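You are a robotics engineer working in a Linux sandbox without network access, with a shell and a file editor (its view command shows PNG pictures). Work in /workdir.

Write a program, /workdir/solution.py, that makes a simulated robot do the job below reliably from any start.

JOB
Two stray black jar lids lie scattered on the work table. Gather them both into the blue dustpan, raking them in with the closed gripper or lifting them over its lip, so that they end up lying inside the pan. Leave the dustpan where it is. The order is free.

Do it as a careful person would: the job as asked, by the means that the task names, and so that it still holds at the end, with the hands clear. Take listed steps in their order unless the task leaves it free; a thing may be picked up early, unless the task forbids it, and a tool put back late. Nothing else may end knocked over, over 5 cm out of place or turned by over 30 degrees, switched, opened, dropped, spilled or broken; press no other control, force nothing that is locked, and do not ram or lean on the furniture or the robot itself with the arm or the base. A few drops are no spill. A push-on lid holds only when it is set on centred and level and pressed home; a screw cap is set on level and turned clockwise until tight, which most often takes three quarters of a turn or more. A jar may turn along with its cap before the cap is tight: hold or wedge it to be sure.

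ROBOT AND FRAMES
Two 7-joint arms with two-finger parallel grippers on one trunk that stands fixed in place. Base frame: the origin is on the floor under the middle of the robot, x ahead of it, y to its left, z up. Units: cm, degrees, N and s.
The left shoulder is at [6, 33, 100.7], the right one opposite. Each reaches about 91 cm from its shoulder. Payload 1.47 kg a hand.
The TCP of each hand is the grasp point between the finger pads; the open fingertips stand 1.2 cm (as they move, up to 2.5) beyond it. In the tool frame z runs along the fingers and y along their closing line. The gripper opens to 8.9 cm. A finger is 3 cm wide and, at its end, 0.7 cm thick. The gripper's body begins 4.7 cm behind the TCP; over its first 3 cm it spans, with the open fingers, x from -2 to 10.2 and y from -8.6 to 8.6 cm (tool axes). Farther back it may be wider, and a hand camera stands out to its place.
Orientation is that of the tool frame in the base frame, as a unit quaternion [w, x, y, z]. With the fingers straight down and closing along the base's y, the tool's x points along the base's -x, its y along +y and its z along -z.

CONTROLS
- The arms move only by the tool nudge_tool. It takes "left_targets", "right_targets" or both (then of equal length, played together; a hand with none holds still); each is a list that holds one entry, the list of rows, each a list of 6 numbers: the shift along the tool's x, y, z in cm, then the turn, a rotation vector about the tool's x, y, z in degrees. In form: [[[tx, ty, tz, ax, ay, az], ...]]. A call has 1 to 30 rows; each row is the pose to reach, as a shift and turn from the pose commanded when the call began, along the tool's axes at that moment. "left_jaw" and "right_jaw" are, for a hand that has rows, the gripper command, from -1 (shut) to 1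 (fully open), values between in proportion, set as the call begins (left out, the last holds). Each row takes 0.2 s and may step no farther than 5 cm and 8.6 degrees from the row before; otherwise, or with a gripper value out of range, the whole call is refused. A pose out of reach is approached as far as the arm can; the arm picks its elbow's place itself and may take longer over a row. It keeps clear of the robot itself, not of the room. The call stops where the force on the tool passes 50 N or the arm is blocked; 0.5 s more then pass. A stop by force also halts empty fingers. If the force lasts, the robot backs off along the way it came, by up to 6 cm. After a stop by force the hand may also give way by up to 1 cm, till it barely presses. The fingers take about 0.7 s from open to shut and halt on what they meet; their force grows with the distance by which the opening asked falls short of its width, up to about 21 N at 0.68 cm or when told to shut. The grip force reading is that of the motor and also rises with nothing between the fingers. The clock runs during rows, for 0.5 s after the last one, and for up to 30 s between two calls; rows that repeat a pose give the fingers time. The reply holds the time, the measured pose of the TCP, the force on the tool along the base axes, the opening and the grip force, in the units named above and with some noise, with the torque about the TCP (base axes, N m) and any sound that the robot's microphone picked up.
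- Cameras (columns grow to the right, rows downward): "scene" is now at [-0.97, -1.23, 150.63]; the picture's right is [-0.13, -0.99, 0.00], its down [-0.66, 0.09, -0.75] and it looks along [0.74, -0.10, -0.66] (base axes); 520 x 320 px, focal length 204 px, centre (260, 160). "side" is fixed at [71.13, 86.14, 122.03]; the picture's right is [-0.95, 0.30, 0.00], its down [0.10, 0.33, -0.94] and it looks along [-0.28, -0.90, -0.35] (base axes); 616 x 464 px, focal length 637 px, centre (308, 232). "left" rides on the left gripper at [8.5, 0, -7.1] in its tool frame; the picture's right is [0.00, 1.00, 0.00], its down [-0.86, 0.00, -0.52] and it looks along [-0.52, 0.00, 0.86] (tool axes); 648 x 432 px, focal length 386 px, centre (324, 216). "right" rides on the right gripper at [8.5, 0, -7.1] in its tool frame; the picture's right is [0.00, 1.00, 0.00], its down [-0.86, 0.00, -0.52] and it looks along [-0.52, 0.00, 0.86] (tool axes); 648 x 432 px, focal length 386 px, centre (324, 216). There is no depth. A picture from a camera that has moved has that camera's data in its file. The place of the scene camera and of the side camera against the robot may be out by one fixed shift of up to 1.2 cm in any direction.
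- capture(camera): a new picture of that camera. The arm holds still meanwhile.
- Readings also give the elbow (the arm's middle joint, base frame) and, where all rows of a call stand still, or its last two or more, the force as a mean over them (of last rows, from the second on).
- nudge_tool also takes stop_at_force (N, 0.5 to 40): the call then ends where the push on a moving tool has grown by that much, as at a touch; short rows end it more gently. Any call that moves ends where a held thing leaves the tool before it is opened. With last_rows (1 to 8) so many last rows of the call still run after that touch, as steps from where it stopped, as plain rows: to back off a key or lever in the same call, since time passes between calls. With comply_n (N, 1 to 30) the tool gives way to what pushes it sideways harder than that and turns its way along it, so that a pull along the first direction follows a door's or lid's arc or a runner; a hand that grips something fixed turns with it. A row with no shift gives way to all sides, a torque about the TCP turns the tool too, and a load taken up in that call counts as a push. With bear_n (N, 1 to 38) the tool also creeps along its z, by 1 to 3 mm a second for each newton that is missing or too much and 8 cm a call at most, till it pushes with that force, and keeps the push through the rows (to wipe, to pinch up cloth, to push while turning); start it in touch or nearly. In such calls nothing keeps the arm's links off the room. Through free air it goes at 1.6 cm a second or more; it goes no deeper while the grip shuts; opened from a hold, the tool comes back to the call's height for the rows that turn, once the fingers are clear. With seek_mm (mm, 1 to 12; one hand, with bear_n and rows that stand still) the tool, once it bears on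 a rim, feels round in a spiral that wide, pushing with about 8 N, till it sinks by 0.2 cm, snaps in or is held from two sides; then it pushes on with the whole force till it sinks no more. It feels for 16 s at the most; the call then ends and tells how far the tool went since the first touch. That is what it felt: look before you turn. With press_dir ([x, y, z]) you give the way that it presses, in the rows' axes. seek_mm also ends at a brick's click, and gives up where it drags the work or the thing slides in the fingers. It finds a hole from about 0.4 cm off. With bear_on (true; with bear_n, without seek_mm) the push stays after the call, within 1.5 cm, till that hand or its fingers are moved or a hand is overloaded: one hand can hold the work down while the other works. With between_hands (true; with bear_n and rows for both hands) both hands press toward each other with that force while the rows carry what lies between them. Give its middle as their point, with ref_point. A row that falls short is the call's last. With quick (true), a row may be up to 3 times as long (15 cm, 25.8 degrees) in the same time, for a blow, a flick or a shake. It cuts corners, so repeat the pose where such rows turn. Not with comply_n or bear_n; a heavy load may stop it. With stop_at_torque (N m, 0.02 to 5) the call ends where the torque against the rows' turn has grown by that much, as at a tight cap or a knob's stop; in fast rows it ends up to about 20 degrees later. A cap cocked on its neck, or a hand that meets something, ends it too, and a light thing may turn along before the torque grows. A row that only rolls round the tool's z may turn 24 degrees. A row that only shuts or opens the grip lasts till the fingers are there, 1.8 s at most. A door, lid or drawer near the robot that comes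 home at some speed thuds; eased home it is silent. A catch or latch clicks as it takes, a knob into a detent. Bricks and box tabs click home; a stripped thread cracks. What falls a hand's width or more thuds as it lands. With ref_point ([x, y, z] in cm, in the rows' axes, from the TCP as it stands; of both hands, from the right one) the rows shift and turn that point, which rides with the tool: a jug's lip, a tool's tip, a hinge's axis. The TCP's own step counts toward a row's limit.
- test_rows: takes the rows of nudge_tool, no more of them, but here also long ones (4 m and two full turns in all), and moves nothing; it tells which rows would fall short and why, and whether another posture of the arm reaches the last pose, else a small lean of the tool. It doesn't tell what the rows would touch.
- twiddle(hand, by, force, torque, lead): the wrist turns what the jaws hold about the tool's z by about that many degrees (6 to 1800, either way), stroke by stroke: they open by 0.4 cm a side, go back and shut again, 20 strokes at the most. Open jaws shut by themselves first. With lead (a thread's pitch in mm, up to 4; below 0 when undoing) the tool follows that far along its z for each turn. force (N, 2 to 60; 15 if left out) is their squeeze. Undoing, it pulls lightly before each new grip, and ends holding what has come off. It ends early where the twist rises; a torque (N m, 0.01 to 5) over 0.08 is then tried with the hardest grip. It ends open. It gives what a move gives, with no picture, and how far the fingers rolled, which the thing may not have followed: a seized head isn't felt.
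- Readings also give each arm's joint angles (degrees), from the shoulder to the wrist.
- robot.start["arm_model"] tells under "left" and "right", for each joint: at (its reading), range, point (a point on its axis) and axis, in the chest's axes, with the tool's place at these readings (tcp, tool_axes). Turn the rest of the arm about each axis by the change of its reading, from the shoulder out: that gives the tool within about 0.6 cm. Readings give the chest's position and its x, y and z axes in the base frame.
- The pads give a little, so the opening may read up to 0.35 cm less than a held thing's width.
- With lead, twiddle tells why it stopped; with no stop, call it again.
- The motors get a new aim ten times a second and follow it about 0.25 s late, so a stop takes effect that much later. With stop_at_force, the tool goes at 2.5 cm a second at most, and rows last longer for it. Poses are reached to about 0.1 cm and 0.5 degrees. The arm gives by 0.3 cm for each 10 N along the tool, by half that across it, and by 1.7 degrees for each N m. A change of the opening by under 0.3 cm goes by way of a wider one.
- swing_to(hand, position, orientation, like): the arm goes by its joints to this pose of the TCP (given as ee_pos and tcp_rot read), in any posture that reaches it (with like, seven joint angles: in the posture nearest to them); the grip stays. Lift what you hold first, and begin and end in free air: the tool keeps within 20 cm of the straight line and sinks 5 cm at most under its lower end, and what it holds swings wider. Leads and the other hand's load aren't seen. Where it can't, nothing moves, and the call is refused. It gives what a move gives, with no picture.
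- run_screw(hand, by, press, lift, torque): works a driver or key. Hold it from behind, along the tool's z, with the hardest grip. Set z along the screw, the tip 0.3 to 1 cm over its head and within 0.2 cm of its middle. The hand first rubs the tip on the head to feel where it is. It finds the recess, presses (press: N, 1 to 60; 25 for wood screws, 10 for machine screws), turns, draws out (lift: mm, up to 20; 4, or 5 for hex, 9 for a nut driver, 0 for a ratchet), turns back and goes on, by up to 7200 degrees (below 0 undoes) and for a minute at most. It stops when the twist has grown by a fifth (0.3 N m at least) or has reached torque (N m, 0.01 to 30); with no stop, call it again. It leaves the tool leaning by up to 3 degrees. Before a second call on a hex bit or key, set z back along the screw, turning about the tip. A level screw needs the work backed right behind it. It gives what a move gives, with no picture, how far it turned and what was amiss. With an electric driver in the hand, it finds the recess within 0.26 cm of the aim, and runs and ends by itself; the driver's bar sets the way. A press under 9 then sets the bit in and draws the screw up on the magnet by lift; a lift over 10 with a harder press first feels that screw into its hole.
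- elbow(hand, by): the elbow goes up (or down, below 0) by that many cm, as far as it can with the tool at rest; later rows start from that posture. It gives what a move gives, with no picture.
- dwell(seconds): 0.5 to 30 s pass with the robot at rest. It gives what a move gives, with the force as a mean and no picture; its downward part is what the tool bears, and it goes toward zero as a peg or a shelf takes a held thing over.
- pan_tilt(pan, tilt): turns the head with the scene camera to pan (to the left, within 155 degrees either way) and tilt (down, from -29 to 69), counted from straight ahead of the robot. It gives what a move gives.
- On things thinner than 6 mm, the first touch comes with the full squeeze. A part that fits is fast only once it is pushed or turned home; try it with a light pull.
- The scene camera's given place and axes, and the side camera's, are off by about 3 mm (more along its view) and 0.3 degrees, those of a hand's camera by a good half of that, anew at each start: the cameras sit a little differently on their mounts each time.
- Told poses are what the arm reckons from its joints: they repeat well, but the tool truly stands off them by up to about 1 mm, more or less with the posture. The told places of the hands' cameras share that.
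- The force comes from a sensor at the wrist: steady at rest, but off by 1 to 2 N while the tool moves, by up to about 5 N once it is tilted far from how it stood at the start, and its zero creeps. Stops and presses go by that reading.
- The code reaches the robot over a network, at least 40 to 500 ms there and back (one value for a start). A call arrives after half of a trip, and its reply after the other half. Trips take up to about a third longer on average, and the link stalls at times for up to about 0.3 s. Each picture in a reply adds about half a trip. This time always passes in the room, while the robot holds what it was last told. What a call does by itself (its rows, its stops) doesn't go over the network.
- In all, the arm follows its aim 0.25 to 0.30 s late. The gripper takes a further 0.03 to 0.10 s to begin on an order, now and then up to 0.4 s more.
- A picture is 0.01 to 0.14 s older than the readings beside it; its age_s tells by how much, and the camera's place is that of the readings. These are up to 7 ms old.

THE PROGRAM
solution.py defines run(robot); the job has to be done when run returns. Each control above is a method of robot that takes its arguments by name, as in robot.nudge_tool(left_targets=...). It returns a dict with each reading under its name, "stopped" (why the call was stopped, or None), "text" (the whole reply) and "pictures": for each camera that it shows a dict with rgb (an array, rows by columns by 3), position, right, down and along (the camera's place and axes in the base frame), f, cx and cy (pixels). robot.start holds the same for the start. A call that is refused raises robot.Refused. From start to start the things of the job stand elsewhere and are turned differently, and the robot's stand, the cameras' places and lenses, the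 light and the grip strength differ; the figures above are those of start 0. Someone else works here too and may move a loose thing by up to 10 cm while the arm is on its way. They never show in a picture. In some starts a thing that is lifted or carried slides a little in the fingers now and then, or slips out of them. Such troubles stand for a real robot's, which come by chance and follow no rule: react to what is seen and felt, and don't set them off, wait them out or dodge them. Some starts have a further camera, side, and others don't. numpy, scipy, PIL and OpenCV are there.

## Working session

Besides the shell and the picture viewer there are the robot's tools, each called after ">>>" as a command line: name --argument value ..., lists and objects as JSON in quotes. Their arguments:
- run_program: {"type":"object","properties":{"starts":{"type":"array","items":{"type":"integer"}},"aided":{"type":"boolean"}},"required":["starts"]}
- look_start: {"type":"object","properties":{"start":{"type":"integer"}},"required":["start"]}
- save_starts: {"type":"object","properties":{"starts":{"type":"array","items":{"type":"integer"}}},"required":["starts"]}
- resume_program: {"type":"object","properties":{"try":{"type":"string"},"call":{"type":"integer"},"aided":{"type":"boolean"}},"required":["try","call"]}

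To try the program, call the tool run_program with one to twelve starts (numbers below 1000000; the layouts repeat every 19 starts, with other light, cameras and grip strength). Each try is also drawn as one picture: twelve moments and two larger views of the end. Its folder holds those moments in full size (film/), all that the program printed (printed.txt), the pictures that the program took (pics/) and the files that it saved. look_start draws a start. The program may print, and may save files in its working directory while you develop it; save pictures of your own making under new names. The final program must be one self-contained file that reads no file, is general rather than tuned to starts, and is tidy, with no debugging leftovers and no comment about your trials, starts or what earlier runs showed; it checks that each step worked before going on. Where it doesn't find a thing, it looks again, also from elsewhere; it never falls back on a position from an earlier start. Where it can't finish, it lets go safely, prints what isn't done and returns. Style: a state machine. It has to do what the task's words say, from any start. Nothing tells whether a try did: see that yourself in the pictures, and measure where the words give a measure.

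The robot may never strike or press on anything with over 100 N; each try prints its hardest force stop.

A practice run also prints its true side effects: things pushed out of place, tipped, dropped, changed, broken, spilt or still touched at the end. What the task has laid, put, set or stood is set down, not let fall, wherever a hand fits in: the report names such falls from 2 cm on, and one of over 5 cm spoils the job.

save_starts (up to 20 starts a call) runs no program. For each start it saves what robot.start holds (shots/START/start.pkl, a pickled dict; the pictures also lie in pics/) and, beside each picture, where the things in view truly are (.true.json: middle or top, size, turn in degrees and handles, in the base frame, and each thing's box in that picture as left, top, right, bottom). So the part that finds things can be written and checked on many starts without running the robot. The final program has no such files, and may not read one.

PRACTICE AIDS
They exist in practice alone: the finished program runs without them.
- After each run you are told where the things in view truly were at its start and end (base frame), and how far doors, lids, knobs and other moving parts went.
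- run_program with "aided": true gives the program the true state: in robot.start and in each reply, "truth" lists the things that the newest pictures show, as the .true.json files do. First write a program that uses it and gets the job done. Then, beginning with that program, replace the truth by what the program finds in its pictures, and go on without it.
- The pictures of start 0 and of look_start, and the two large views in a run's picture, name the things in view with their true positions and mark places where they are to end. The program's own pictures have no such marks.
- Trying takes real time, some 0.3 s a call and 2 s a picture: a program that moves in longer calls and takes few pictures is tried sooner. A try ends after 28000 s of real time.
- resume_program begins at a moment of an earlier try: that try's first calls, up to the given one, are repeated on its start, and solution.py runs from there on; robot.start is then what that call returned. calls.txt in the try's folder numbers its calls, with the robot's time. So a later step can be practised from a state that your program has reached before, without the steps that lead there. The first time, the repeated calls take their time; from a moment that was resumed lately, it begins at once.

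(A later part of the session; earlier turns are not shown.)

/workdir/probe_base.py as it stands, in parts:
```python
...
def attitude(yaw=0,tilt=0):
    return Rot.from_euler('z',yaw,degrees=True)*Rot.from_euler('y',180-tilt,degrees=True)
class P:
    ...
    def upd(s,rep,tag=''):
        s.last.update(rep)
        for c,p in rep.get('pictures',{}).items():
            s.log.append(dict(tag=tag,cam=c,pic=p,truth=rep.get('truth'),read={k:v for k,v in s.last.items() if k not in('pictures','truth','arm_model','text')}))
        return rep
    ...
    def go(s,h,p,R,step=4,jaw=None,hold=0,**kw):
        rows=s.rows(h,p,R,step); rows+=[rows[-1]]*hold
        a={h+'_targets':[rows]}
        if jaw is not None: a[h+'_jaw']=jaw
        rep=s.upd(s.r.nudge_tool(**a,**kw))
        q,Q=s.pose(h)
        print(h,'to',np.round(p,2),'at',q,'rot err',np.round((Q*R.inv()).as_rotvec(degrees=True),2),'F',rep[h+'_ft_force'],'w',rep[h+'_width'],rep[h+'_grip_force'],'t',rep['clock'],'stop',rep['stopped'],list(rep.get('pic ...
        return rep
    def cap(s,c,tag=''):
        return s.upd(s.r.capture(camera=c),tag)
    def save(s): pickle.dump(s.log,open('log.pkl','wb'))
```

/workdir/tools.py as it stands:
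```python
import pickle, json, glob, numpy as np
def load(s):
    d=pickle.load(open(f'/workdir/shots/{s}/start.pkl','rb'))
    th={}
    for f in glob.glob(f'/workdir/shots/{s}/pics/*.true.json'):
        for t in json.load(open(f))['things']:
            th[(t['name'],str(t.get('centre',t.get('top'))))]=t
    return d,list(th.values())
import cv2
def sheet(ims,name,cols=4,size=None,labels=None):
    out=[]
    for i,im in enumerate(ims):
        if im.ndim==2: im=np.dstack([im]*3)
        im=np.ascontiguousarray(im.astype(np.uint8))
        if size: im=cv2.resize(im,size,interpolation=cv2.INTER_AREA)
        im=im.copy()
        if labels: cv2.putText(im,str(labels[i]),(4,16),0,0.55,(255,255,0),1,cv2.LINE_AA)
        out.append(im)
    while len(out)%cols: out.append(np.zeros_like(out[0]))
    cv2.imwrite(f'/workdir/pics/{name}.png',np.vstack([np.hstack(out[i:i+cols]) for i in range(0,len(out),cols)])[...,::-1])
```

View /workdir/pics/a.png

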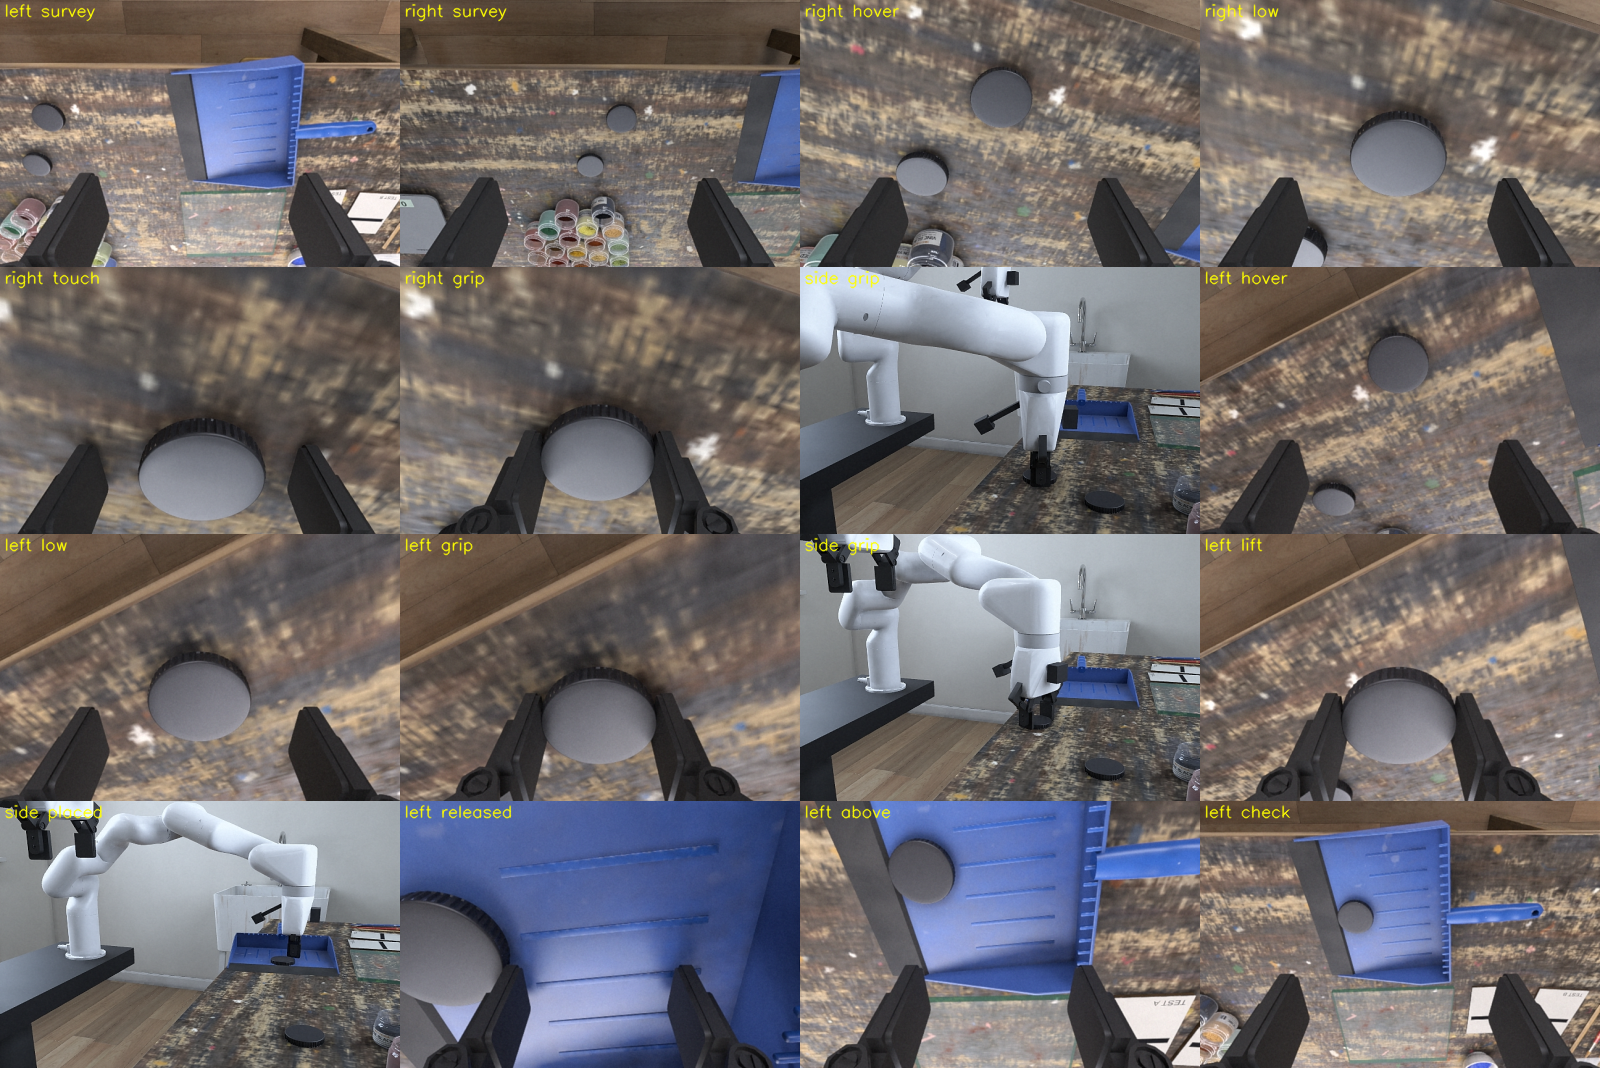

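```bash
cd /workdir; cat > fitpan.py <<'E'
from tools import *
from scipy.optimize import minimize
def project(p,X):
    d=np.asarray(X)-p['position']; z=d@p['along']
    return np.stack([p['cx']+p['f']*(d@p['right'])/z-.5,p['cy']+p['f']*(d@p['down'])/z-.5],-1)
def blue(rgb):
    im=cv2.GaussianBlur(rgb.astype(np.float32),(0,0),1.0)+12
    b=np.log(im[...,2])-0.5*(np.log(im[...,0])+np.log(im[...,1]))
    return b
names='uf ut wt ht ub wb ubt wbt H uk wk h0 h1 r ue'.split()
x0=np.array([9,12.5,12,0.8,-8,10.8,-8.3,11,5.5,-3,11.3,4.5,5.5,1.1,-20.9])
def parts(x):
    uf,ut,wt,ht,ub,wb,ubt,wbt,H,uk,wk,h0,h1,r,ue=x
    wf=wb+(wt-wb)*(uf-ub)/(ut-ub)
    P=[[(uf,wf,.4),(uf,-wf,.4),(ub,-wb,0),(ub,wb,0)],[(ub,wb,0),(ub,-wb,0),(ubt,-wbt,H),(ubt,wbt,H)]]
    for s in (1,-1): P.append([(ub,s*wb,0),(ubt,s*wbt,H),(uk,s*wk,H),(ut,s*wt,ht),(ut,s*wt,0)])
    P.append([(u,r*np.cos(a),h+0.8*r*np.sin(a)) for u,h in((ubt,h0),(ue,h1)) for a in np.arange(8)*np.pi/4])
    return [np.array(p,float) for p in P]
def render(p,x,pose):
    c,s=np.cos(pose[2]),np.sin(pose[2]); R=np.array([[c,-s,0],[s,c,0],[0,0,1]])
    m=np.zeros(p['rgb'].shape[:2],np.uint8)
    for q in parts(x):
        cv2.fillConvexPoly(m,cv2.convexHull(np.round(project(p,q@R.T+[pose[0],pose[1],82])*16).astype(np.int32)),1,8,4)
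    return m
if __name__=='__main__':
    D=[]
    for s in range(20):
        d,th=load(s); t=[t for t in th if 'top' in t and t['name']=='dustpan'][0]
        for c in('left','side'):
            p=d['pictures'][c]; pose=(t['top'][0],t['top'][1],np.radians(t['yaw']))
            m=(blue(p['rgb'])>0.22).astype(np.uint8); ok=cv2.dilate(render(p,x0,pose),np.ones((41,41)))
            if c=='left': ok[265:,:205]=0; ok[265:,445:]=0
            D.append((p,m,ok,pose))
    f=lambda x:sum(np.count_nonzero((render(p,x,pose)^m)&ok) for p,m,ok,pose in D)
    x=x0.copy();best=f(x)
    for st in(.8,.4,.2,.1):
        imp=True
        while imp:
            imp=False
            for i in range(len(x)):
                for s in(st,-st):
                    y=x.copy();y[i]+=s;v=f(y)
                    if v<best:x,best,imp=y,v,True
    print(dict(zip(names,x.round(2).tolist())),best,f(x0))
    ims=[]
    for i in(0,1,2,3,6,10,18,19,25):
        p,m,ok,pose=D[i]; im=p['rgb'].copy(); r=render(p,x,pose)
        im[(m>0)&(r==0)]=(255,0,0); im[(m==0)&(r>0)]=(0,255,0); ims.append(im)
    sheet(ims,'a',3,(486,324))
E
time python3 fitpan.py
```

```text
{'uf': 8.7, 'ut': 11.7, 'wt': 12.3, 'ht': 0.4, 'ub': -8.2, 'wb': 12.3, 'ubt': -7.9, 'wbt': 12.5, 'H': 5.2, 'uk': 0.6, 'wk': 10.1, 'h0': 4.1, 'h1': 5.4, 'r': 1.3, 'ue': -20.1} 140207 176190
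real	0m6.255s
user	0m6.018s
sys	0m0.288s
```

View /workdir/pics/a.png

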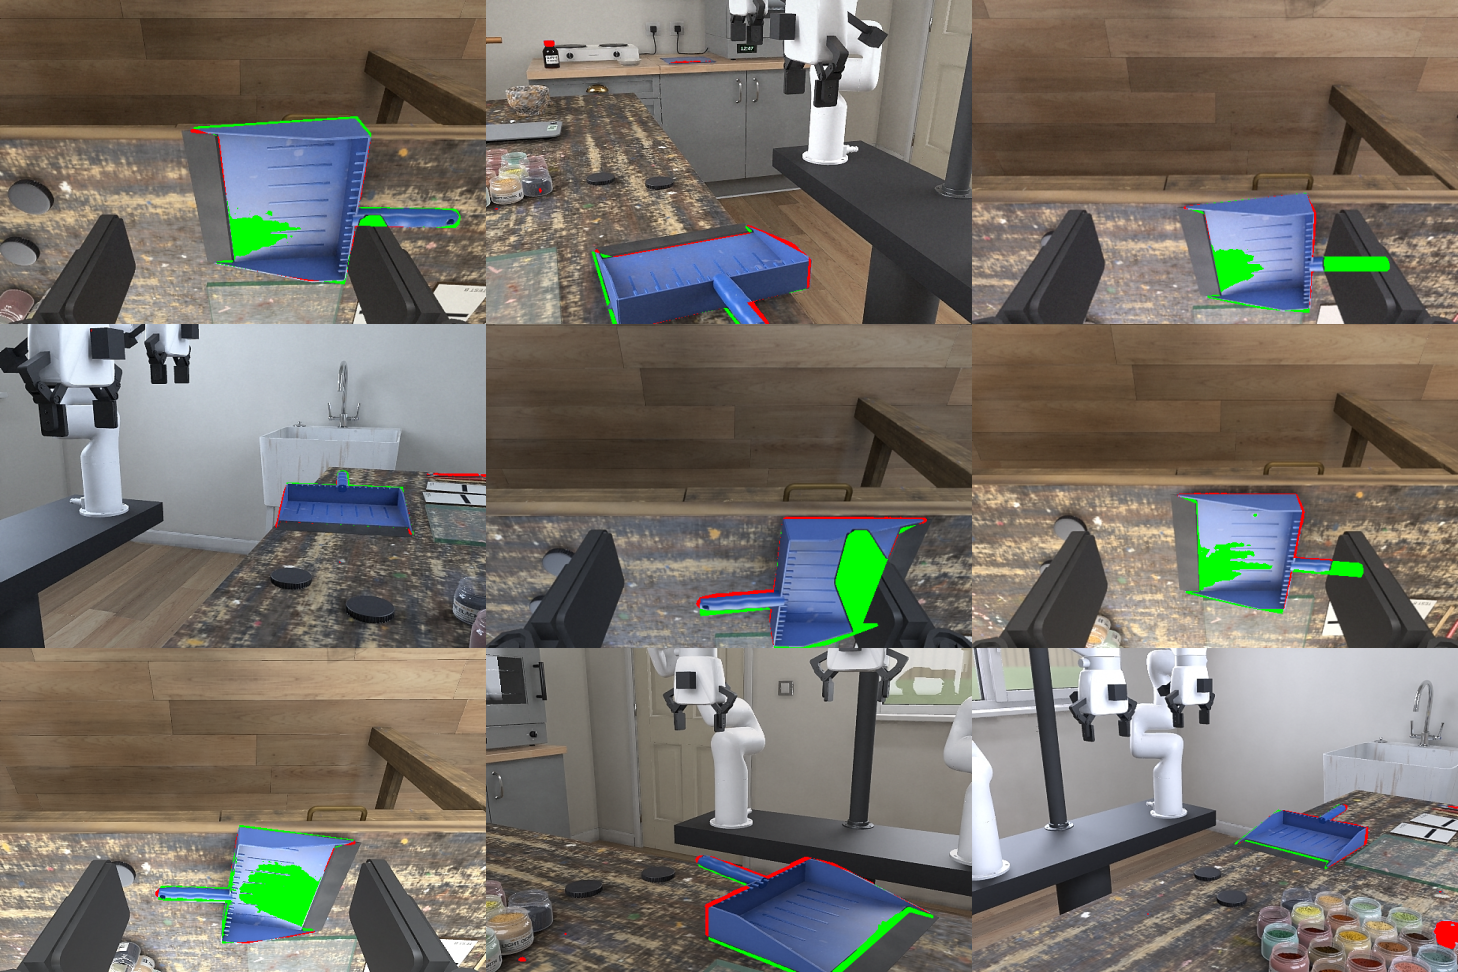

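```bash
cd /workdir; cat > t1.py <<'E'
from fitpan import *
x=np.array([8.7,12,12.2,0.6,-8.1,12.2,-8.1,12.2,5.3,0,12.2,4.1,5.4,1.2,-20.5])
for s in range(20):
    d,th=load(s); t=[t for t in th if 'top' in t and t['name']=='dustpan'][0]
    p=d['pictures']['left']; pose=(t['top'][0],t['top'][1],np.radians(t['yaw']))
    r=render(p,x,pose); ok=np.ones_like(r); ok[245:,:205]=0; ok[245:,445:]=0
    i=(cv2.erode(r,np.ones((15,15)))&ok)>0; o=((1-cv2.dilate(r,np.ones((15,15))))&ok)>0
    im=cv2.GaussianBlur(p['rgb'].astype(np.float32),(0,0),1.0)
    b=blue(p['rgb']); df=im[...,2]-im[...,0]
    k=np.argsort(b[i])[int(i.sum()*.02)]; k2=np.argsort(df[o])[int(o.sum()*.998)]
    print(s,'ratio in',np.percentile(b[i],[1,10,50]).round(2),'out',np.percentile(b[o],[99,99.9]).round(2),'diff in',np.percentile(df[i],[1,10,50]).round(),'out',np.percentile(df[o],[99,99.9]).round(),im[i][k].round(),im[o][k2].round(),'finger',im[370:390,150:160].mean((0,1)).round())
E
python3 t1.py
```

```text
0 ratio in [0.18 0.23 0.37] out [-0.01  0.  ] diff in [43. 50. 70.] out [-1.  6.] [173. 182. 216.] [104. 105. 105.] finger [50. 47. 46.]
1 ratio in [0.17 0.21 0.34] out [0.04 0.05] diff in [44. 53. 69.] out [4. 6.] [198. 207. 243.] [118. 115. 123.] finger [55. 53. 56.]
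2 ratio in [0.25 0.27 0.35] out [0.05 0.07] diff in [55. 64. 75.] out [ 7. 13.] [170. 190. 236.] [176. 181. 187.] finger [48. 48. 50.]
3 ratio in [0.15 0.34 0.47] out [0.08 0.11] diff in [30. 62. 80.] out [12. 22.] [107. 122. 156.] [132. 144. 149.] finger [40. 42. 47.]
4 ratio in [0.13 0.15 0.23] out [-0.05 -0.  ] diff in [31. 37. 51.] out [-9. -1.] [200. 211. 236.] [87. 86. 85.] finger [50. 47. 48.]
5 ratio in [0.18 0.21 0.29] out [-0.03 -0.02] diff in [46. 52. 65.] out [-5. -3.] [194. 204. 241.] [104. 102. 100.] finger [62. 59. 57.]
6 ratio in [0.27 0.31 0.42] out [0.03 0.06] diff in [51. 62. 77.] out [4. 9.] [143. 158. 203.] [ 96.  98. 104.] finger [50. 49. 49.]
7 ratio in [0.2  0.24 0.31] out [0.04 0.05] diff in [50. 56. 66.] out [6. 7.] [169. 187. 222.] [ 95.  97. 101.] finger [44. 45. 48.]
8 ratio in [0.15 0.18 0.29] out [-0.  0.] diff in [38. 47. 62.] out [-2. -1.] [208. 216. 247.] [128. 125. 127.] finger [59. 56. 58.]
9 ratio in [0.08 0.13 0.25] out [0.02 0.04] diff in [35. 44. 68.] out [ 5. 10.] [218. 244. 254.] [201. 207. 208.] finger [68. 69. 70.]
10 ratio in [0.18 0.22 0.32] out [0.02 0.03] diff in [43. 48. 61.] out [3. 5.] [167. 182. 213.] [102. 104. 107.] finger [45. 45. 46.]
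11 ratio in [0.07 0.11 0.28] out [0.02 0.03] diff in [21. 32. 60.] out [4. 5.] [195. 203. 215.] [117. 118. 121.] finger [50. 50. 52.]
12 ratio in [0.24 0.37 0.47] out [0.17 0.18] diff in [47. 80. 96.] out [27. 33.] [152. 181. 238.] [135. 152. 166.] finger [42. 47. 54.]
13 ratio in [-0.    0.01  0.16] out [0.03 0.04] diff in [-0.  6. 47.] out [5. 8.] [255. 255. 255.] [140. 140. 147.] finger [69. 69. 73.]
14 ratio in [0.09 0.13 0.26] out [0.02 0.03] diff in [28. 37. 59.] out [3. 4.] [217. 226. 245.] [129. 130. 133.] finger [50. 49. 51.]
15 ratio in [-0.02  0.2   0.32] out [0.04 0.05] diff in [-4. 52. 67.] out [6. 7.] [188. 202. 233.] [108. 110. 115.] finger [49. 49. 51.]
16 ratio in [-0.    0.14  0.28] out [0.03 0.04] diff in [-1. 43. 68.] out [5. 7.] [223. 236. 254.] [125. 128. 132.] finger [54. 54. 56.]
17 ratio in [0.02 0.05 0.24] out [0.12 0.12] diff in [ 9. 23. 69.] out [22. 25.] [243. 254. 254.] [142. 149. 166.] finger [61. 63. 71.]
18 ratio in [0.1  0.14 0.27] out [-0.01 -0.  ] diff in [25. 35. 53.] out [-4. -3.] [216. 218. 243.] [108. 103. 104.] finger [51. 47. 49.]
19 ratio in [0.22 0.27 0.42] out [0.03 0.04] diff in [49. 55. 75.] out [3. 7.] [165. 175. 216.] [ 97. 117. 102.] finger [45. 43. 43.]
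```

```bash
cd /workdir; python3 -c "
import pickle
for l in pickle.load(open('runs/002_start1/log.pkl','rb'))[11:]:
    print(l['cam'],l['tag'],[(t.get('centre',t.get('top')),t['yaw'],t.get('tilt')) for t in l['truth'] if t['name']=='jar lid' or 'top' in t])
"
cp probe_base.py solution.py; cat >> solution.py <<'E'
def swing(s,h,p,R):
    sg=1 if h=='left' else -1
    rad=np.degrees(np.arctan2(p[1]-33*sg,p[0]-6))
    q=R.as_quat()
    try:
        rep=s.upd(s.r.swing_to(hand=h,position=[float(v) for v in p],orientation=[float(v) for v in (q[3],q[0],q[1],q[2])],like=[float(-sg*rad),20,0,70,0,90,-160]))
        print('swing',h,p,rep[h+'_ee_pos'],rep[h+'_joint angles'],rep['clock'],rep['stopped'])
    except s.r.Refused as e: print('refused',e)
def run(robot):
    import io,contextlib
    s=P(robot)
    buf=io.StringIO()
    with contextlib.redirect_stdout(buf):
        swing(s,'left',[57,16,115],attitude()); swing(s,'right',[57,-16,115],attitude())
        r=s.cap('left','survey')
        r=s.cap('right','survey')
        lids=sorted([t['centre'] for t in r['truth'] if t['name']=='jar lid'])
        s.go('left',[57,36,114],attitude(15)); s.cap('left','park')
        for (x,y,_),t in zip(lids,(0,10)):
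            R=attitude(0,t)
            s.go('right',[x,y,94],R,jaw=0.7); s.cap('right','hover')
            s.go('right',[x,y,86.5],R); r=s.cap('right','low')
            s.go('right',[x,y,94],R)
        s.go('right',[57,-36,114],attitude(-15),jaw=1); s.cap('right','park')
        s.go('right',[57,-16,115],attitude(0))
    open('out.txt','w').write(buf.getvalue())
    s.save()
E
```

```text
left grip [([64.2, -2.2, 82.6], -90.0, 0), ([69.1, 24.9, 82.5], -82.0, None), ([78.0, -18.0, 82.5], -90.0, 0)]
side grip [([64.2, -2.2, 82.6], -90.0, 0), ([69.1, 24.9, 82.5], -82.0, None), ([78.0, -18.0, 82.5], -90.0, 0)]
left lift [([64.0, -2.1, 90.2], -90.0, 0), ([69.1, 24.9, 82.5], -82.0, None), ([78.0, -18.0, 82.5], -90.0, 0)]
left overpan [([70.2, 19.2, 82.9], -69.0, 0), ([69.1, 24.9, 82.5], -82.0, None), ([78.0, -18.0, 82.5], -90.0, 0)]
side placed [([70.2, 19.2, 82.9], -69.0, 0), ([69.1, 24.9, 82.5], -82.0, None), ([78.0, -18.0, 82.5], -90.0, 0)]
left released [([70.1, 17.9, 83.0], -71.0, 2), ([69.3, 24.0, 82.5], -84.0, None), ([78.0, -18.0, 82.5], -90.0, 0)]
left above [([70.0, 18.0, 82.9], -71.0, 0), ([69.3, 24.0, 82.5], -84.0, None), ([78.0, -18.0, 82.5], -90.0, 0)]
left check [([70.0, 18.0, 82.9], -71.0, 0), ([69.3, 24.0, 82.5], -84.0, None), ([78.0, -18.0, 82.5], -90.0, 0)]
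```

>>> run_program --starts '[0,2,3,4,5,6,9,11,12,13,14,17]' --aided true

```text
start 0: the program ran to its end; ended at 23 s after 19 calls; force stops 0; side effects: none; picture: runs/003_start0/film.png
truly, at the start (base frame, cm): jar lid middle [57.0, -7.0, 82.5], turned -90.0 degrees; dustpan top [58.0, 29.5, 82.5], turned -86.0 degrees; jar lid middle [68.0, -13.0, 82.5], turned -90.0 degrees; dustpan middle [57.7, 33.3, 85.2], turned -86.0 degrees
truly, at the end (base frame, cm): jar lid middle [57.0, -7.0, 82.5], turned -90.0 degrees; dustpan top [58.0, 29.5, 82.5], turned -86.0 degrees; jar lid middle [68.0, -13.0, 82.5], turned -90.0 degrees; dustpan middle [57.7, 33.3, 85.2], turned -86.0 degrees; pigment jar middle [80.1, -10.2, 84.3], turned -35.0 degrees; pigment jar middle [81.0, -18.7, 84.3], turned 85.0 degrees; pigment jar middle [84.4, -14.0, 84.3], turned -70.0 degrees; pigment jar middle [84.8, -22.9, 84.3], turned 170.0 degrees; test panel middle [82.5, 49.5, 82.3], turned -87.0 degrees; pigment jar middle [85.2, -7.9, 84.3], turned -170.0 degrees; pigment jar middle [88.0, -18.3, 84.3], turned -110.0 degrees; grinding plate middle [88.0, 29.0, 82.5], turned -88.0 degrees

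start 2: the program ran to its end; ended at 22 s after 19 calls; force stops 0; side effects: none; picture: runs/003_start2/film.png
truly, at the start (base frame, cm): jar lid middle [62.0, -17.0, 82.5], turned -90.0 degrees; dustpan top [62.7, 19.5, 82.5], turned 88.0 degrees; jar lid middle [73.0, -23.0, 82.5], turned -90.0 degrees; dustpan middle [62.6, 15.7, 85.2], turned 88.0 degrees
truly, at the end (base frame, cm): jar lid middle [62.0, -17.0, 82.5], turned -90.0 degrees; dustpan top [62.7, 19.5, 82.5], turned 88.0 degrees; jar lid middle [73.0, -23.0, 82.5], turned -90.0 degrees; dustpan middle [62.6, 15.7, 85.2], turned 88.0 degrees; pigment jar middle [85.1, -20.2, 84.3], turned -35.0 degrees; test panel middle [87.5, 39.5, 82.3], turned -87.0 degrees; pigment jar middle [86.0, -28.7, 84.3], turned 85.0 degrees

start 3: the program ran to its end; ended at 20 s after 19 calls; force stops 0; side effects: none; picture: runs/003_start3/film.png
truly, at the start (base frame, cm): jar lid middle [62.0, -12.0, 82.5], turned -90.0 degrees; dustpan top [65.7, 30.3, 82.5], turned 90.0 degrees; jar lid middle [73.0, -18.0, 82.5], turned -90.0 degrees; dustpan middle [65.6, 26.5, 85.2], turned 90.0 degrees
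truly, at the end (base frame, cm): jar lid middle [62.0, -12.0, 82.5], turned -90.0 degrees; dustpan top [65.7, 30.3, 82.5], turned 90.0 degrees; jar lid middle [73.0, -18.0, 82.5], turned -90.0 degrees; dustpan middle [65.6, 26.5, 85.2], turned 90.0 degrees; pigment jar middle [85.1, -15.2, 84.3], turned -35.0 degrees; pigment jar middle [86.0, -23.7, 84.3], turned 85.0 degrees; test panel middle [87.5, 44.5, 82.3], turned -87.0 degrees

start 4: the program ran to its end; ended at 24 s after 19 calls; force stops 0; side effects: none; picture: runs/003_start4/film.png
truly, at the start (base frame, cm): jar lid middle [67.0, -12.0, 82.5], turned -90.0 degrees; dustpan top [70.3, 21.3, 82.5], turned 91.0 degrees; jar lid middle [78.0, -18.0, 82.5], turned -90.0 degrees; dustpan middle [70.4, 17.5, 85.2], turned 91.0 degrees
truly, at the end (base frame, cm): jar lid middle [67.0, -12.0, 82.5], turned -90.0 degrees; dustpan top [70.3, 21.3, 82.5], turned 91.0 degrees; jar lid middle [78.0, -18.0, 82.5], turned -90.0 degrees; dustpan middle [70.4, 17.5, 85.2], turned 91.0 degrees

start 5: the program ran to its end; ended at 19 s after 19 calls; force stops 0; side effects: none; picture: runs/003_start5/film.png
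truly, at the start (base frame, cm): jar lid middle [62.0, -12.0, 82.5], turned -90.0 degrees; dustpan top [67.0, 20.0, 82.5], turned -90.0 degrees; jar lid middle [73.0, -18.0, 82.5], turned -90.0 degrees
truly, at the end (base frame, cm): jar lid middle [62.0, -12.0, 82.5], turned -90.0 degrees; dustpan top [67.0, 20.0, 82.5], turned -90.0 degrees; jar lid middle [73.0, -18.0, 82.5], turned -90.0 degrees; dustpan middle [67.0, 23.8, 85.2], turned -90.0 degrees; pigment jar middle [85.1, -15.2, 84.3], turned -35.0 degrees; pigment jar middle [86.0, -23.7, 84.3], turned 85.0 degrees; test panel middle [87.5, 44.5, 82.3], turned -87.0 degrees

start 6: the program ran to its end; ended at 26 s after 19 calls; force stops 0; side effects: none; picture: runs/003_start6/film.png
truly, at the start (base frame, cm): jar lid middle [57.0, -12.0, 82.5], turned -90.0 degrees; dustpan top [58.4, 25.1, 82.5], turned 87.0 degrees; jar lid middle [68.0, -18.0, 82.5], turned -90.0 degrees; dustpan middle [58.2, 21.3, 85.2], turned 87.0 degrees
truly, at the end (base frame, cm): jar lid middle [57.0, -12.0, 82.5], turned -90.0 degrees; dustpan top [58.4, 25.1, 82.5], turned 87.0 degrees; jar lid middle [68.0, -18.0, 82.5], turned -90.0 degrees; dustpan middle [58.2, 21.3, 85.2], turned 87.0 degrees; pigment jar middle [80.1, -15.2, 84.3], turned -35.0 degrees; pigment jar middle [81.0, -23.7, 84.3], turned 85.0 degrees; test panel middle [82.5, 44.5, 82.3], turned -87.0 degrees; pigment jar middle [84.4, -19.0, 84.3], turned -70.0 degrees; pigment jar middle [85.2, -12.9, 84.3], turned -170.0 degrees; pigment jar middle [84.8, -27.9, 84.3], turned 170.0 degrees; pigment jar middle [88.0, -23.3, 84.3], turned -110.0 degrees

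start 9: the program ran to its end; ended at 21 s after 19 calls; force stops 0; side effects: none; picture: runs/003_start9/film.png
truly, at the start (base frame, cm): jar lid middle [67.0, -12.0, 82.5], turned -90.0 degrees; dustpan top [70.1, 16.4, 82.5], turned 81.0 degrees; jar lid middle [78.0, -18.0, 82.5], turned -90.0 degrees
truly, at the end (base frame, cm): jar lid middle [67.0, -12.0, 82.5], turned -90.0 degrees; dustpan top [70.1, 16.4, 82.5], turned 81.0 degrees; jar lid middle [78.0, -18.0, 82.5], turned -90.0 degrees; dustpan middle [69.5, 12.7, 85.2], turned 81.0 degrees

start 11: the program ran to its end; ended at 20 s after 19 calls; force stops 0; side effects: none; picture: runs/003_start11/film.png
truly, at the start (base frame, cm): jar lid middle [67.0, -12.0, 82.5], turned -90.0 degrees; dustpan top [68.4, 17.8, 82.5], turned -101.0 degrees; jar lid middle [78.0, -18.0, 82.5], turned -90.0 degrees; dustpan middle [69.1, 21.5, 85.2], turned -101.0 degrees
truly, at the end (base frame, cm): jar lid middle [67.0, -12.0, 82.5], turned -90.0 degrees; dustpan top [68.4, 17.8, 82.5], turned -101.0 degrees; jar lid middle [78.0, -18.0, 82.5], turned -90.0 degrees; dustpan middle [69.1, 21.5, 85.2], turned -101.0 degrees

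start 12: the program ran to its end; ended at 20 s after 19 calls; force stops 0; side effects: none; picture: runs/003_start12/film.png
truly, at the start (base frame, cm): jar lid middle [62.0, -12.0, 82.5], turned -90.0 degrees; dustpan top [67.0, 20.0, 82.5], turned -90.0 degrees; jar lid middle [73.0, -18.0, 82.5], turned -90.0 degrees; dustpan middle [67.0, 23.8, 85.2], turned -90.0 degrees
truly, at the end (base frame, cm): jar lid middle [62.0, -12.0, 82.5], turned -90.0 degrees; dustpan top [67.0, 20.0, 82.5], turned -90.0 degrees; jar lid middle [73.0, -18.0, 82.5], turned -90.0 degrees; dustpan middle [67.0, 23.8, 85.2], turned -90.0 degrees; pigment jar middle [85.1, -15.2, 84.3], turned -35.0 degrees; pigment jar middle [86.0, -23.7, 84.3], turned 85.0 degrees; test panel middle [87.5, 44.5, 82.3], turned -87.0 degrees

start 13: the program ran to its end; ended at 20 s after 19 calls; force stops 0; side effects: none; picture: runs/003_start13/film.png
truly, at the start (base frame, cm): jar lid middle [67.0, -7.0, 82.5], turned -90.0 degrees; dustpan top [69.8, 23.1, 82.5], turned -81.0 degrees; jar lid middle [78.0, -13.0, 82.5], turned -90.0 degrees
truly, at the end (base frame, cm): jar lid middle [67.0, -7.0, 82.5], turned -90.0 degrees; dustpan top [69.8, 23.1, 82.5], turned -81.0 degrees; jar lid middle [78.0, -13.0, 82.5], turned -90.0 degrees; pigment jar middle [91.0, -18.7, 84.3], turned 85.0 degrees; pigment jar middle [90.1, -10.2, 84.3], turned -35.0 degrees; pigment jar middle [94.4, -14.0, 84.3], turned -70.0 degrees; pigment jar middle [94.8, -22.9, 84.3], turned 170.0 degrees; pigment jar middle [95.2, -7.9, 84.3], turned -170.0 degrees; pigment jar middle [98.0, -18.3, 84.3], turned -110.0 degrees; pigment jar middle [99.7, -12.2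, 84.3], turned -80.0 degrees; pigment jar middle [98.8, -26.8, 84.3], turned -50.0 degrees; pigment jar middle [100.8, -6.4, 84.3], turned 170.0 degrees; pigment jar middle [102.1, -22.2, 84.3], turned -70.0 degrees; pigment jar middle [103.5, -16.7, 84.3], turned -150.0 degrees; pigment jar middle [105.3, -11.3, 84.3], turned -50.0 degrees; pigment jar middle [105.2, -26.9, 84.3], turned 10.0 degrees

start 14: the program ran to its end; ended at 18 s after 19 calls; force stops 0; side effects: none; picture: runs/003_start14/film.png
truly, at the start (base frame, cm): jar lid middle [67.0, -17.0, 82.5], turned -90.0 degrees; dustpan top [72.0, 15.0, 82.5], turned -90.0 degrees; jar lid middle [78.0, -23.0, 82.5], turned -90.0 degrees; dustpan middle [72.0, 18.8, 85.2], turned -90.0 degrees
truly, at the end (base frame, cm): jar lid middle [67.0, -17.0, 82.5], turned -90.0 degrees; dustpan top [72.0, 15.0, 82.5], turned -90.0 degrees; jar lid middle [78.0, -23.0, 82.5], turned -90.0 degrees; dustpan middle [72.0, 18.8, 85.2], turned -90.0 degrees

start 17: the program ran to its end; ended at 27 s after 19 calls; force stops 0; side effects: none; picture: runs/003_start17/film.png
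truly, at the start (base frame, cm): jar lid middle [62.0, -7.0, 82.5], turned -90.0 degrees; dustpan top [67.0, 25.0, 82.5], turned -90.0 degrees; jar lid middle [73.0, -13.0, 82.5], turned -90.0 degrees; dustpan middle [67.0, 28.8, 85.2], turned -90.0 degrees
truly, at the end (base frame, cm): jar lid middle [62.0, -7.0, 82.5], turned -90.0 degrees; dustpan top [67.0, 25.0, 82.5], turned -90.0 degrees; jar lid middle [73.0, -13.0, 82.5], turned -90.0 degrees; dustpan middle [67.0, 28.8, 85.2], turned -90.0 degrees; pigment jar middle [85.1, -10.2, 84.3], turned -35.0 degrees; pigment jar middle [86.0, -18.7, 84.3], turned 85.0 degrees; pigment jar middle [89.4, -14.0, 84.3], turned -70.0 degrees
```

```bash
cd /workdir; cat runs/003_start13/out.txt | sed -E 's/rot err.* t / t /' | cut -c1-200; echo; for s in 0 2 3 4 5 6 9 11 12 14 17; do sed -n '1,2p;8p' runs/003_start$s/out.txt | sed -E 's/rot err.* t / t /; s/swing (left|right) \[[^]]*\] \[[^]]*\]/\1/' | tr '\n' ' ' | cut -c1-330; echo; done; grep -h -v -E 'None' runs/003_*/out.txt | head
```

```text
swing left [57, 16, 115] [57.02, 16.03, 114.95] [13.5, 16.7, 6.5, 65.4, -1.8, 98.2, -160.4] 1.9 None
swing right [57, -16, 115] [57.0, -15.98, 115.06] [13.1, 16.7, 7.2, 65.3, -2.1, 98.3, -160.3] 3.6 None
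left to [ 57  36 114] at [ 57.01  36.03 113.96]  t 5.9 stop None [] [-1.2, 9.0, -2.6, 77.5, 0.4, 93.5, -168.6]
right to [67. -7. 94.] at [67.01 -7.03 94.09]  t 9.0 stop None [] [18.0, 42.4, 8.6, 60.9, -5.8, 77.0, -154.2]
right to [67.  -7.  86.5] at [67.01 -6.89 86.49]  t 11.1 stop None [] [17.4, 44.8, 8.9, 69.4, -6.7, 66.2, -153.5]
right to [67. -7. 94.] at [66.96 -6.93 93.87]  t 12.4 stop None [] [17.7, 42.9, 9.7, 60.3, -6.7, 77.5, -153.7]
right to [ 78. -13.  94.] at [ 77.9  -13.17  94.17]  t 14.5 stop None [] [12.0, 66.0, 22.3, 22.8, -24.0, 82.9, -159.6]
right to [ 78.  -13.   86.5] at [ 78.13 -12.74  86.78]  t 16.1 stop None [] [16.5, 81.7, 4.3, 4.4, -7.0, 84.5, -163.0]
right to [ 78. -13.  94.] at [ 77.77 -13.17  93.6 ]  t 17.5 stop None [] [15.7, 68.1, 3.9, 18.4, -6.5, 84.0, -162.8]
right to [ 57 -36 114] at [ 75.07 -16.48  96.79]  t 18.6 stop None [] [14.1, 76.4, -1.0, -3.8, -1.1, 99.5, -163.9]
right to [ 57 -16 115] at [ 74.33 -16.39  97.7 ]  t 19.7 stop None [] [14.5, 75.4, -1.2, -3.9, -1.2, 101.3, -163.8]

left [13.1, 16.6, 7.3, 65.6, -2.3, 97.9, -160.0] 2.3 None right [13.3, 16.5, 6.9, 65.7, -2.0, 98.0, -160.4] 4.2 None right to [ 68.  -13.   86.5] at [ 67.99 -13.02  86.5 ]  t 16.6 stop None [] [14.2, 34.1, 5.8, 89.5, -9.0, 47.3, -155.8] 

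left [13.2, 16.5, 6.9, 65.8, -1.8, 97.8, -160.7] 1.8 None right [12.8, 16.8, 7.4, 65.2, -1.9, 98.3, -160.2] 3.7 None right to [ 73.  -23.   86.5] at [ 73.04 -23.01  86.71]  t 15.3 stop None [] [5.7, 39.0, 4.3, 81.2, -5.6, 49.9, -168.0] 

left [13.5, 16.5, 6.7, 65.6, -2.0, 98.0, -160.4] 1.9 None right [13.6, 16.7, 6.6, 65.4, -2.0, 98.1, -160.3] 3.9 None right to [ 73.  -18.   86.5] at [ 72.96 -18.04  86.55]  t 14.7 stop None [] [9.8, 41.1, 4.7, 77.9, -6.7, 51.4, -163.1] 

left [13.2, 16.5, 7.0, 65.7, -2.1, 98.0, -160.3] 2.0 None right [13.0, 16.6, 7.3, 65.7, -2.1, 97.9, -160.3] 4.3 None right to [ 78.  -18.   86.5] at [ 77.98 -17.94  86.51]  t 16.9 stop None [] [10.2, 54.6, 4.2, 54.6, -6.1, 61.1, -165.1] 

left [12.9, 16.5, 7.6, 65.8, -2.4, 97.8, -160.3] 1.5 None right [13.7, 16.5, 6.4, 65.7, -2.1, 98.0, -160.3] 3.3 None right to [ 73.  -18.   86.5] at [ 73.   -17.95  86.47]  t 13.1 stop None [] [10.1, 41.2, 4.6, 77.9, -7.1, 51.2, -162.6] 

left [12.7, 16.4, 7.6, 65.8, -2.1, 97.9, -160.2] 2.4 None right [13.2, 16.4, 6.9, 65.8, -1.9, 97.9, -160.6] 4.4 None right to [ 68.  -18.   86.5] at [ 67.93 -17.97  86.47]  t 17.7 stop None [] [10.5, 31.4, 4.5, 94.0, -6.6, 45.2, -161.7] 

left [13.5, 16.5, 6.8, 65.6, -2.0, 98.1, -160.2] 2.3 None right [13.4, 16.4, 6.6, 66.0, -1.9, 97.8, -160.5] 4.4 None right to [ 78.  -18.   86.5] at [ 78.   -18.13  86.41]  t 14.8 stop None [] [8.8, 54.9, 6.9, 54.3, -9.1, 61.5, -164.0] 

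left [12.8, 16.7, 7.4, 65.3, -1.9, 98.2, -160.6] 1.8 None right [13.3, 16.7, 7.0, 65.4, -2.0, 98.2, -160.3] 4.0 None right to [ 78.  -18.   86.5] at [ 78.14 -17.97  86.59]  t 13.9 stop None [] [8.7, 55.3, 7.2, 53.4, -9.2, 61.9, -164.0] 

left [13.1, 16.4, 7.1, 65.9, -1.9, 97.7, -160.5] 1.7 None right [13.0, 16.4, 7.4, 66.0, -2.2, 97.7, -160.2] 3.4 None right to [ 73.  -18.   86.5] at [ 72.97 -18.    86.43]  t 13.6 stop None [] [9.4, 41.3, 5.4, 77.8, -7.6, 51.5, -162.4] 

left [12.9, 16.4, 7.4, 65.9, -2.2, 97.7, -160.4] 1.8 None right [12.8, 16.7, 7.5, 65.5, -2.0, 98.2, -160.5] 3.9 None right to [ 78.  -23.   86.5] at [ 78.04 -22.95  86.4 ]  t 13.0 stop None [] [5.9, 52.1, 4.4, 59.1, -5.8, 59.3, -169.3] 

left [13.3, 16.6, 6.8, 65.6, -1.7, 98.0, -160.3] 2.0 None right [12.8, 16.5, 7.6, 65.7, -2.2, 97.9, -160.4] 4.7 None right to [ 73.  -13.   86.5] at [ 73.03 -13.04  86.55]  t 18.7 stop None [] [13.3, 44.4, 6.3, 72.3, -9.3, 54.0, -157.6] 
```

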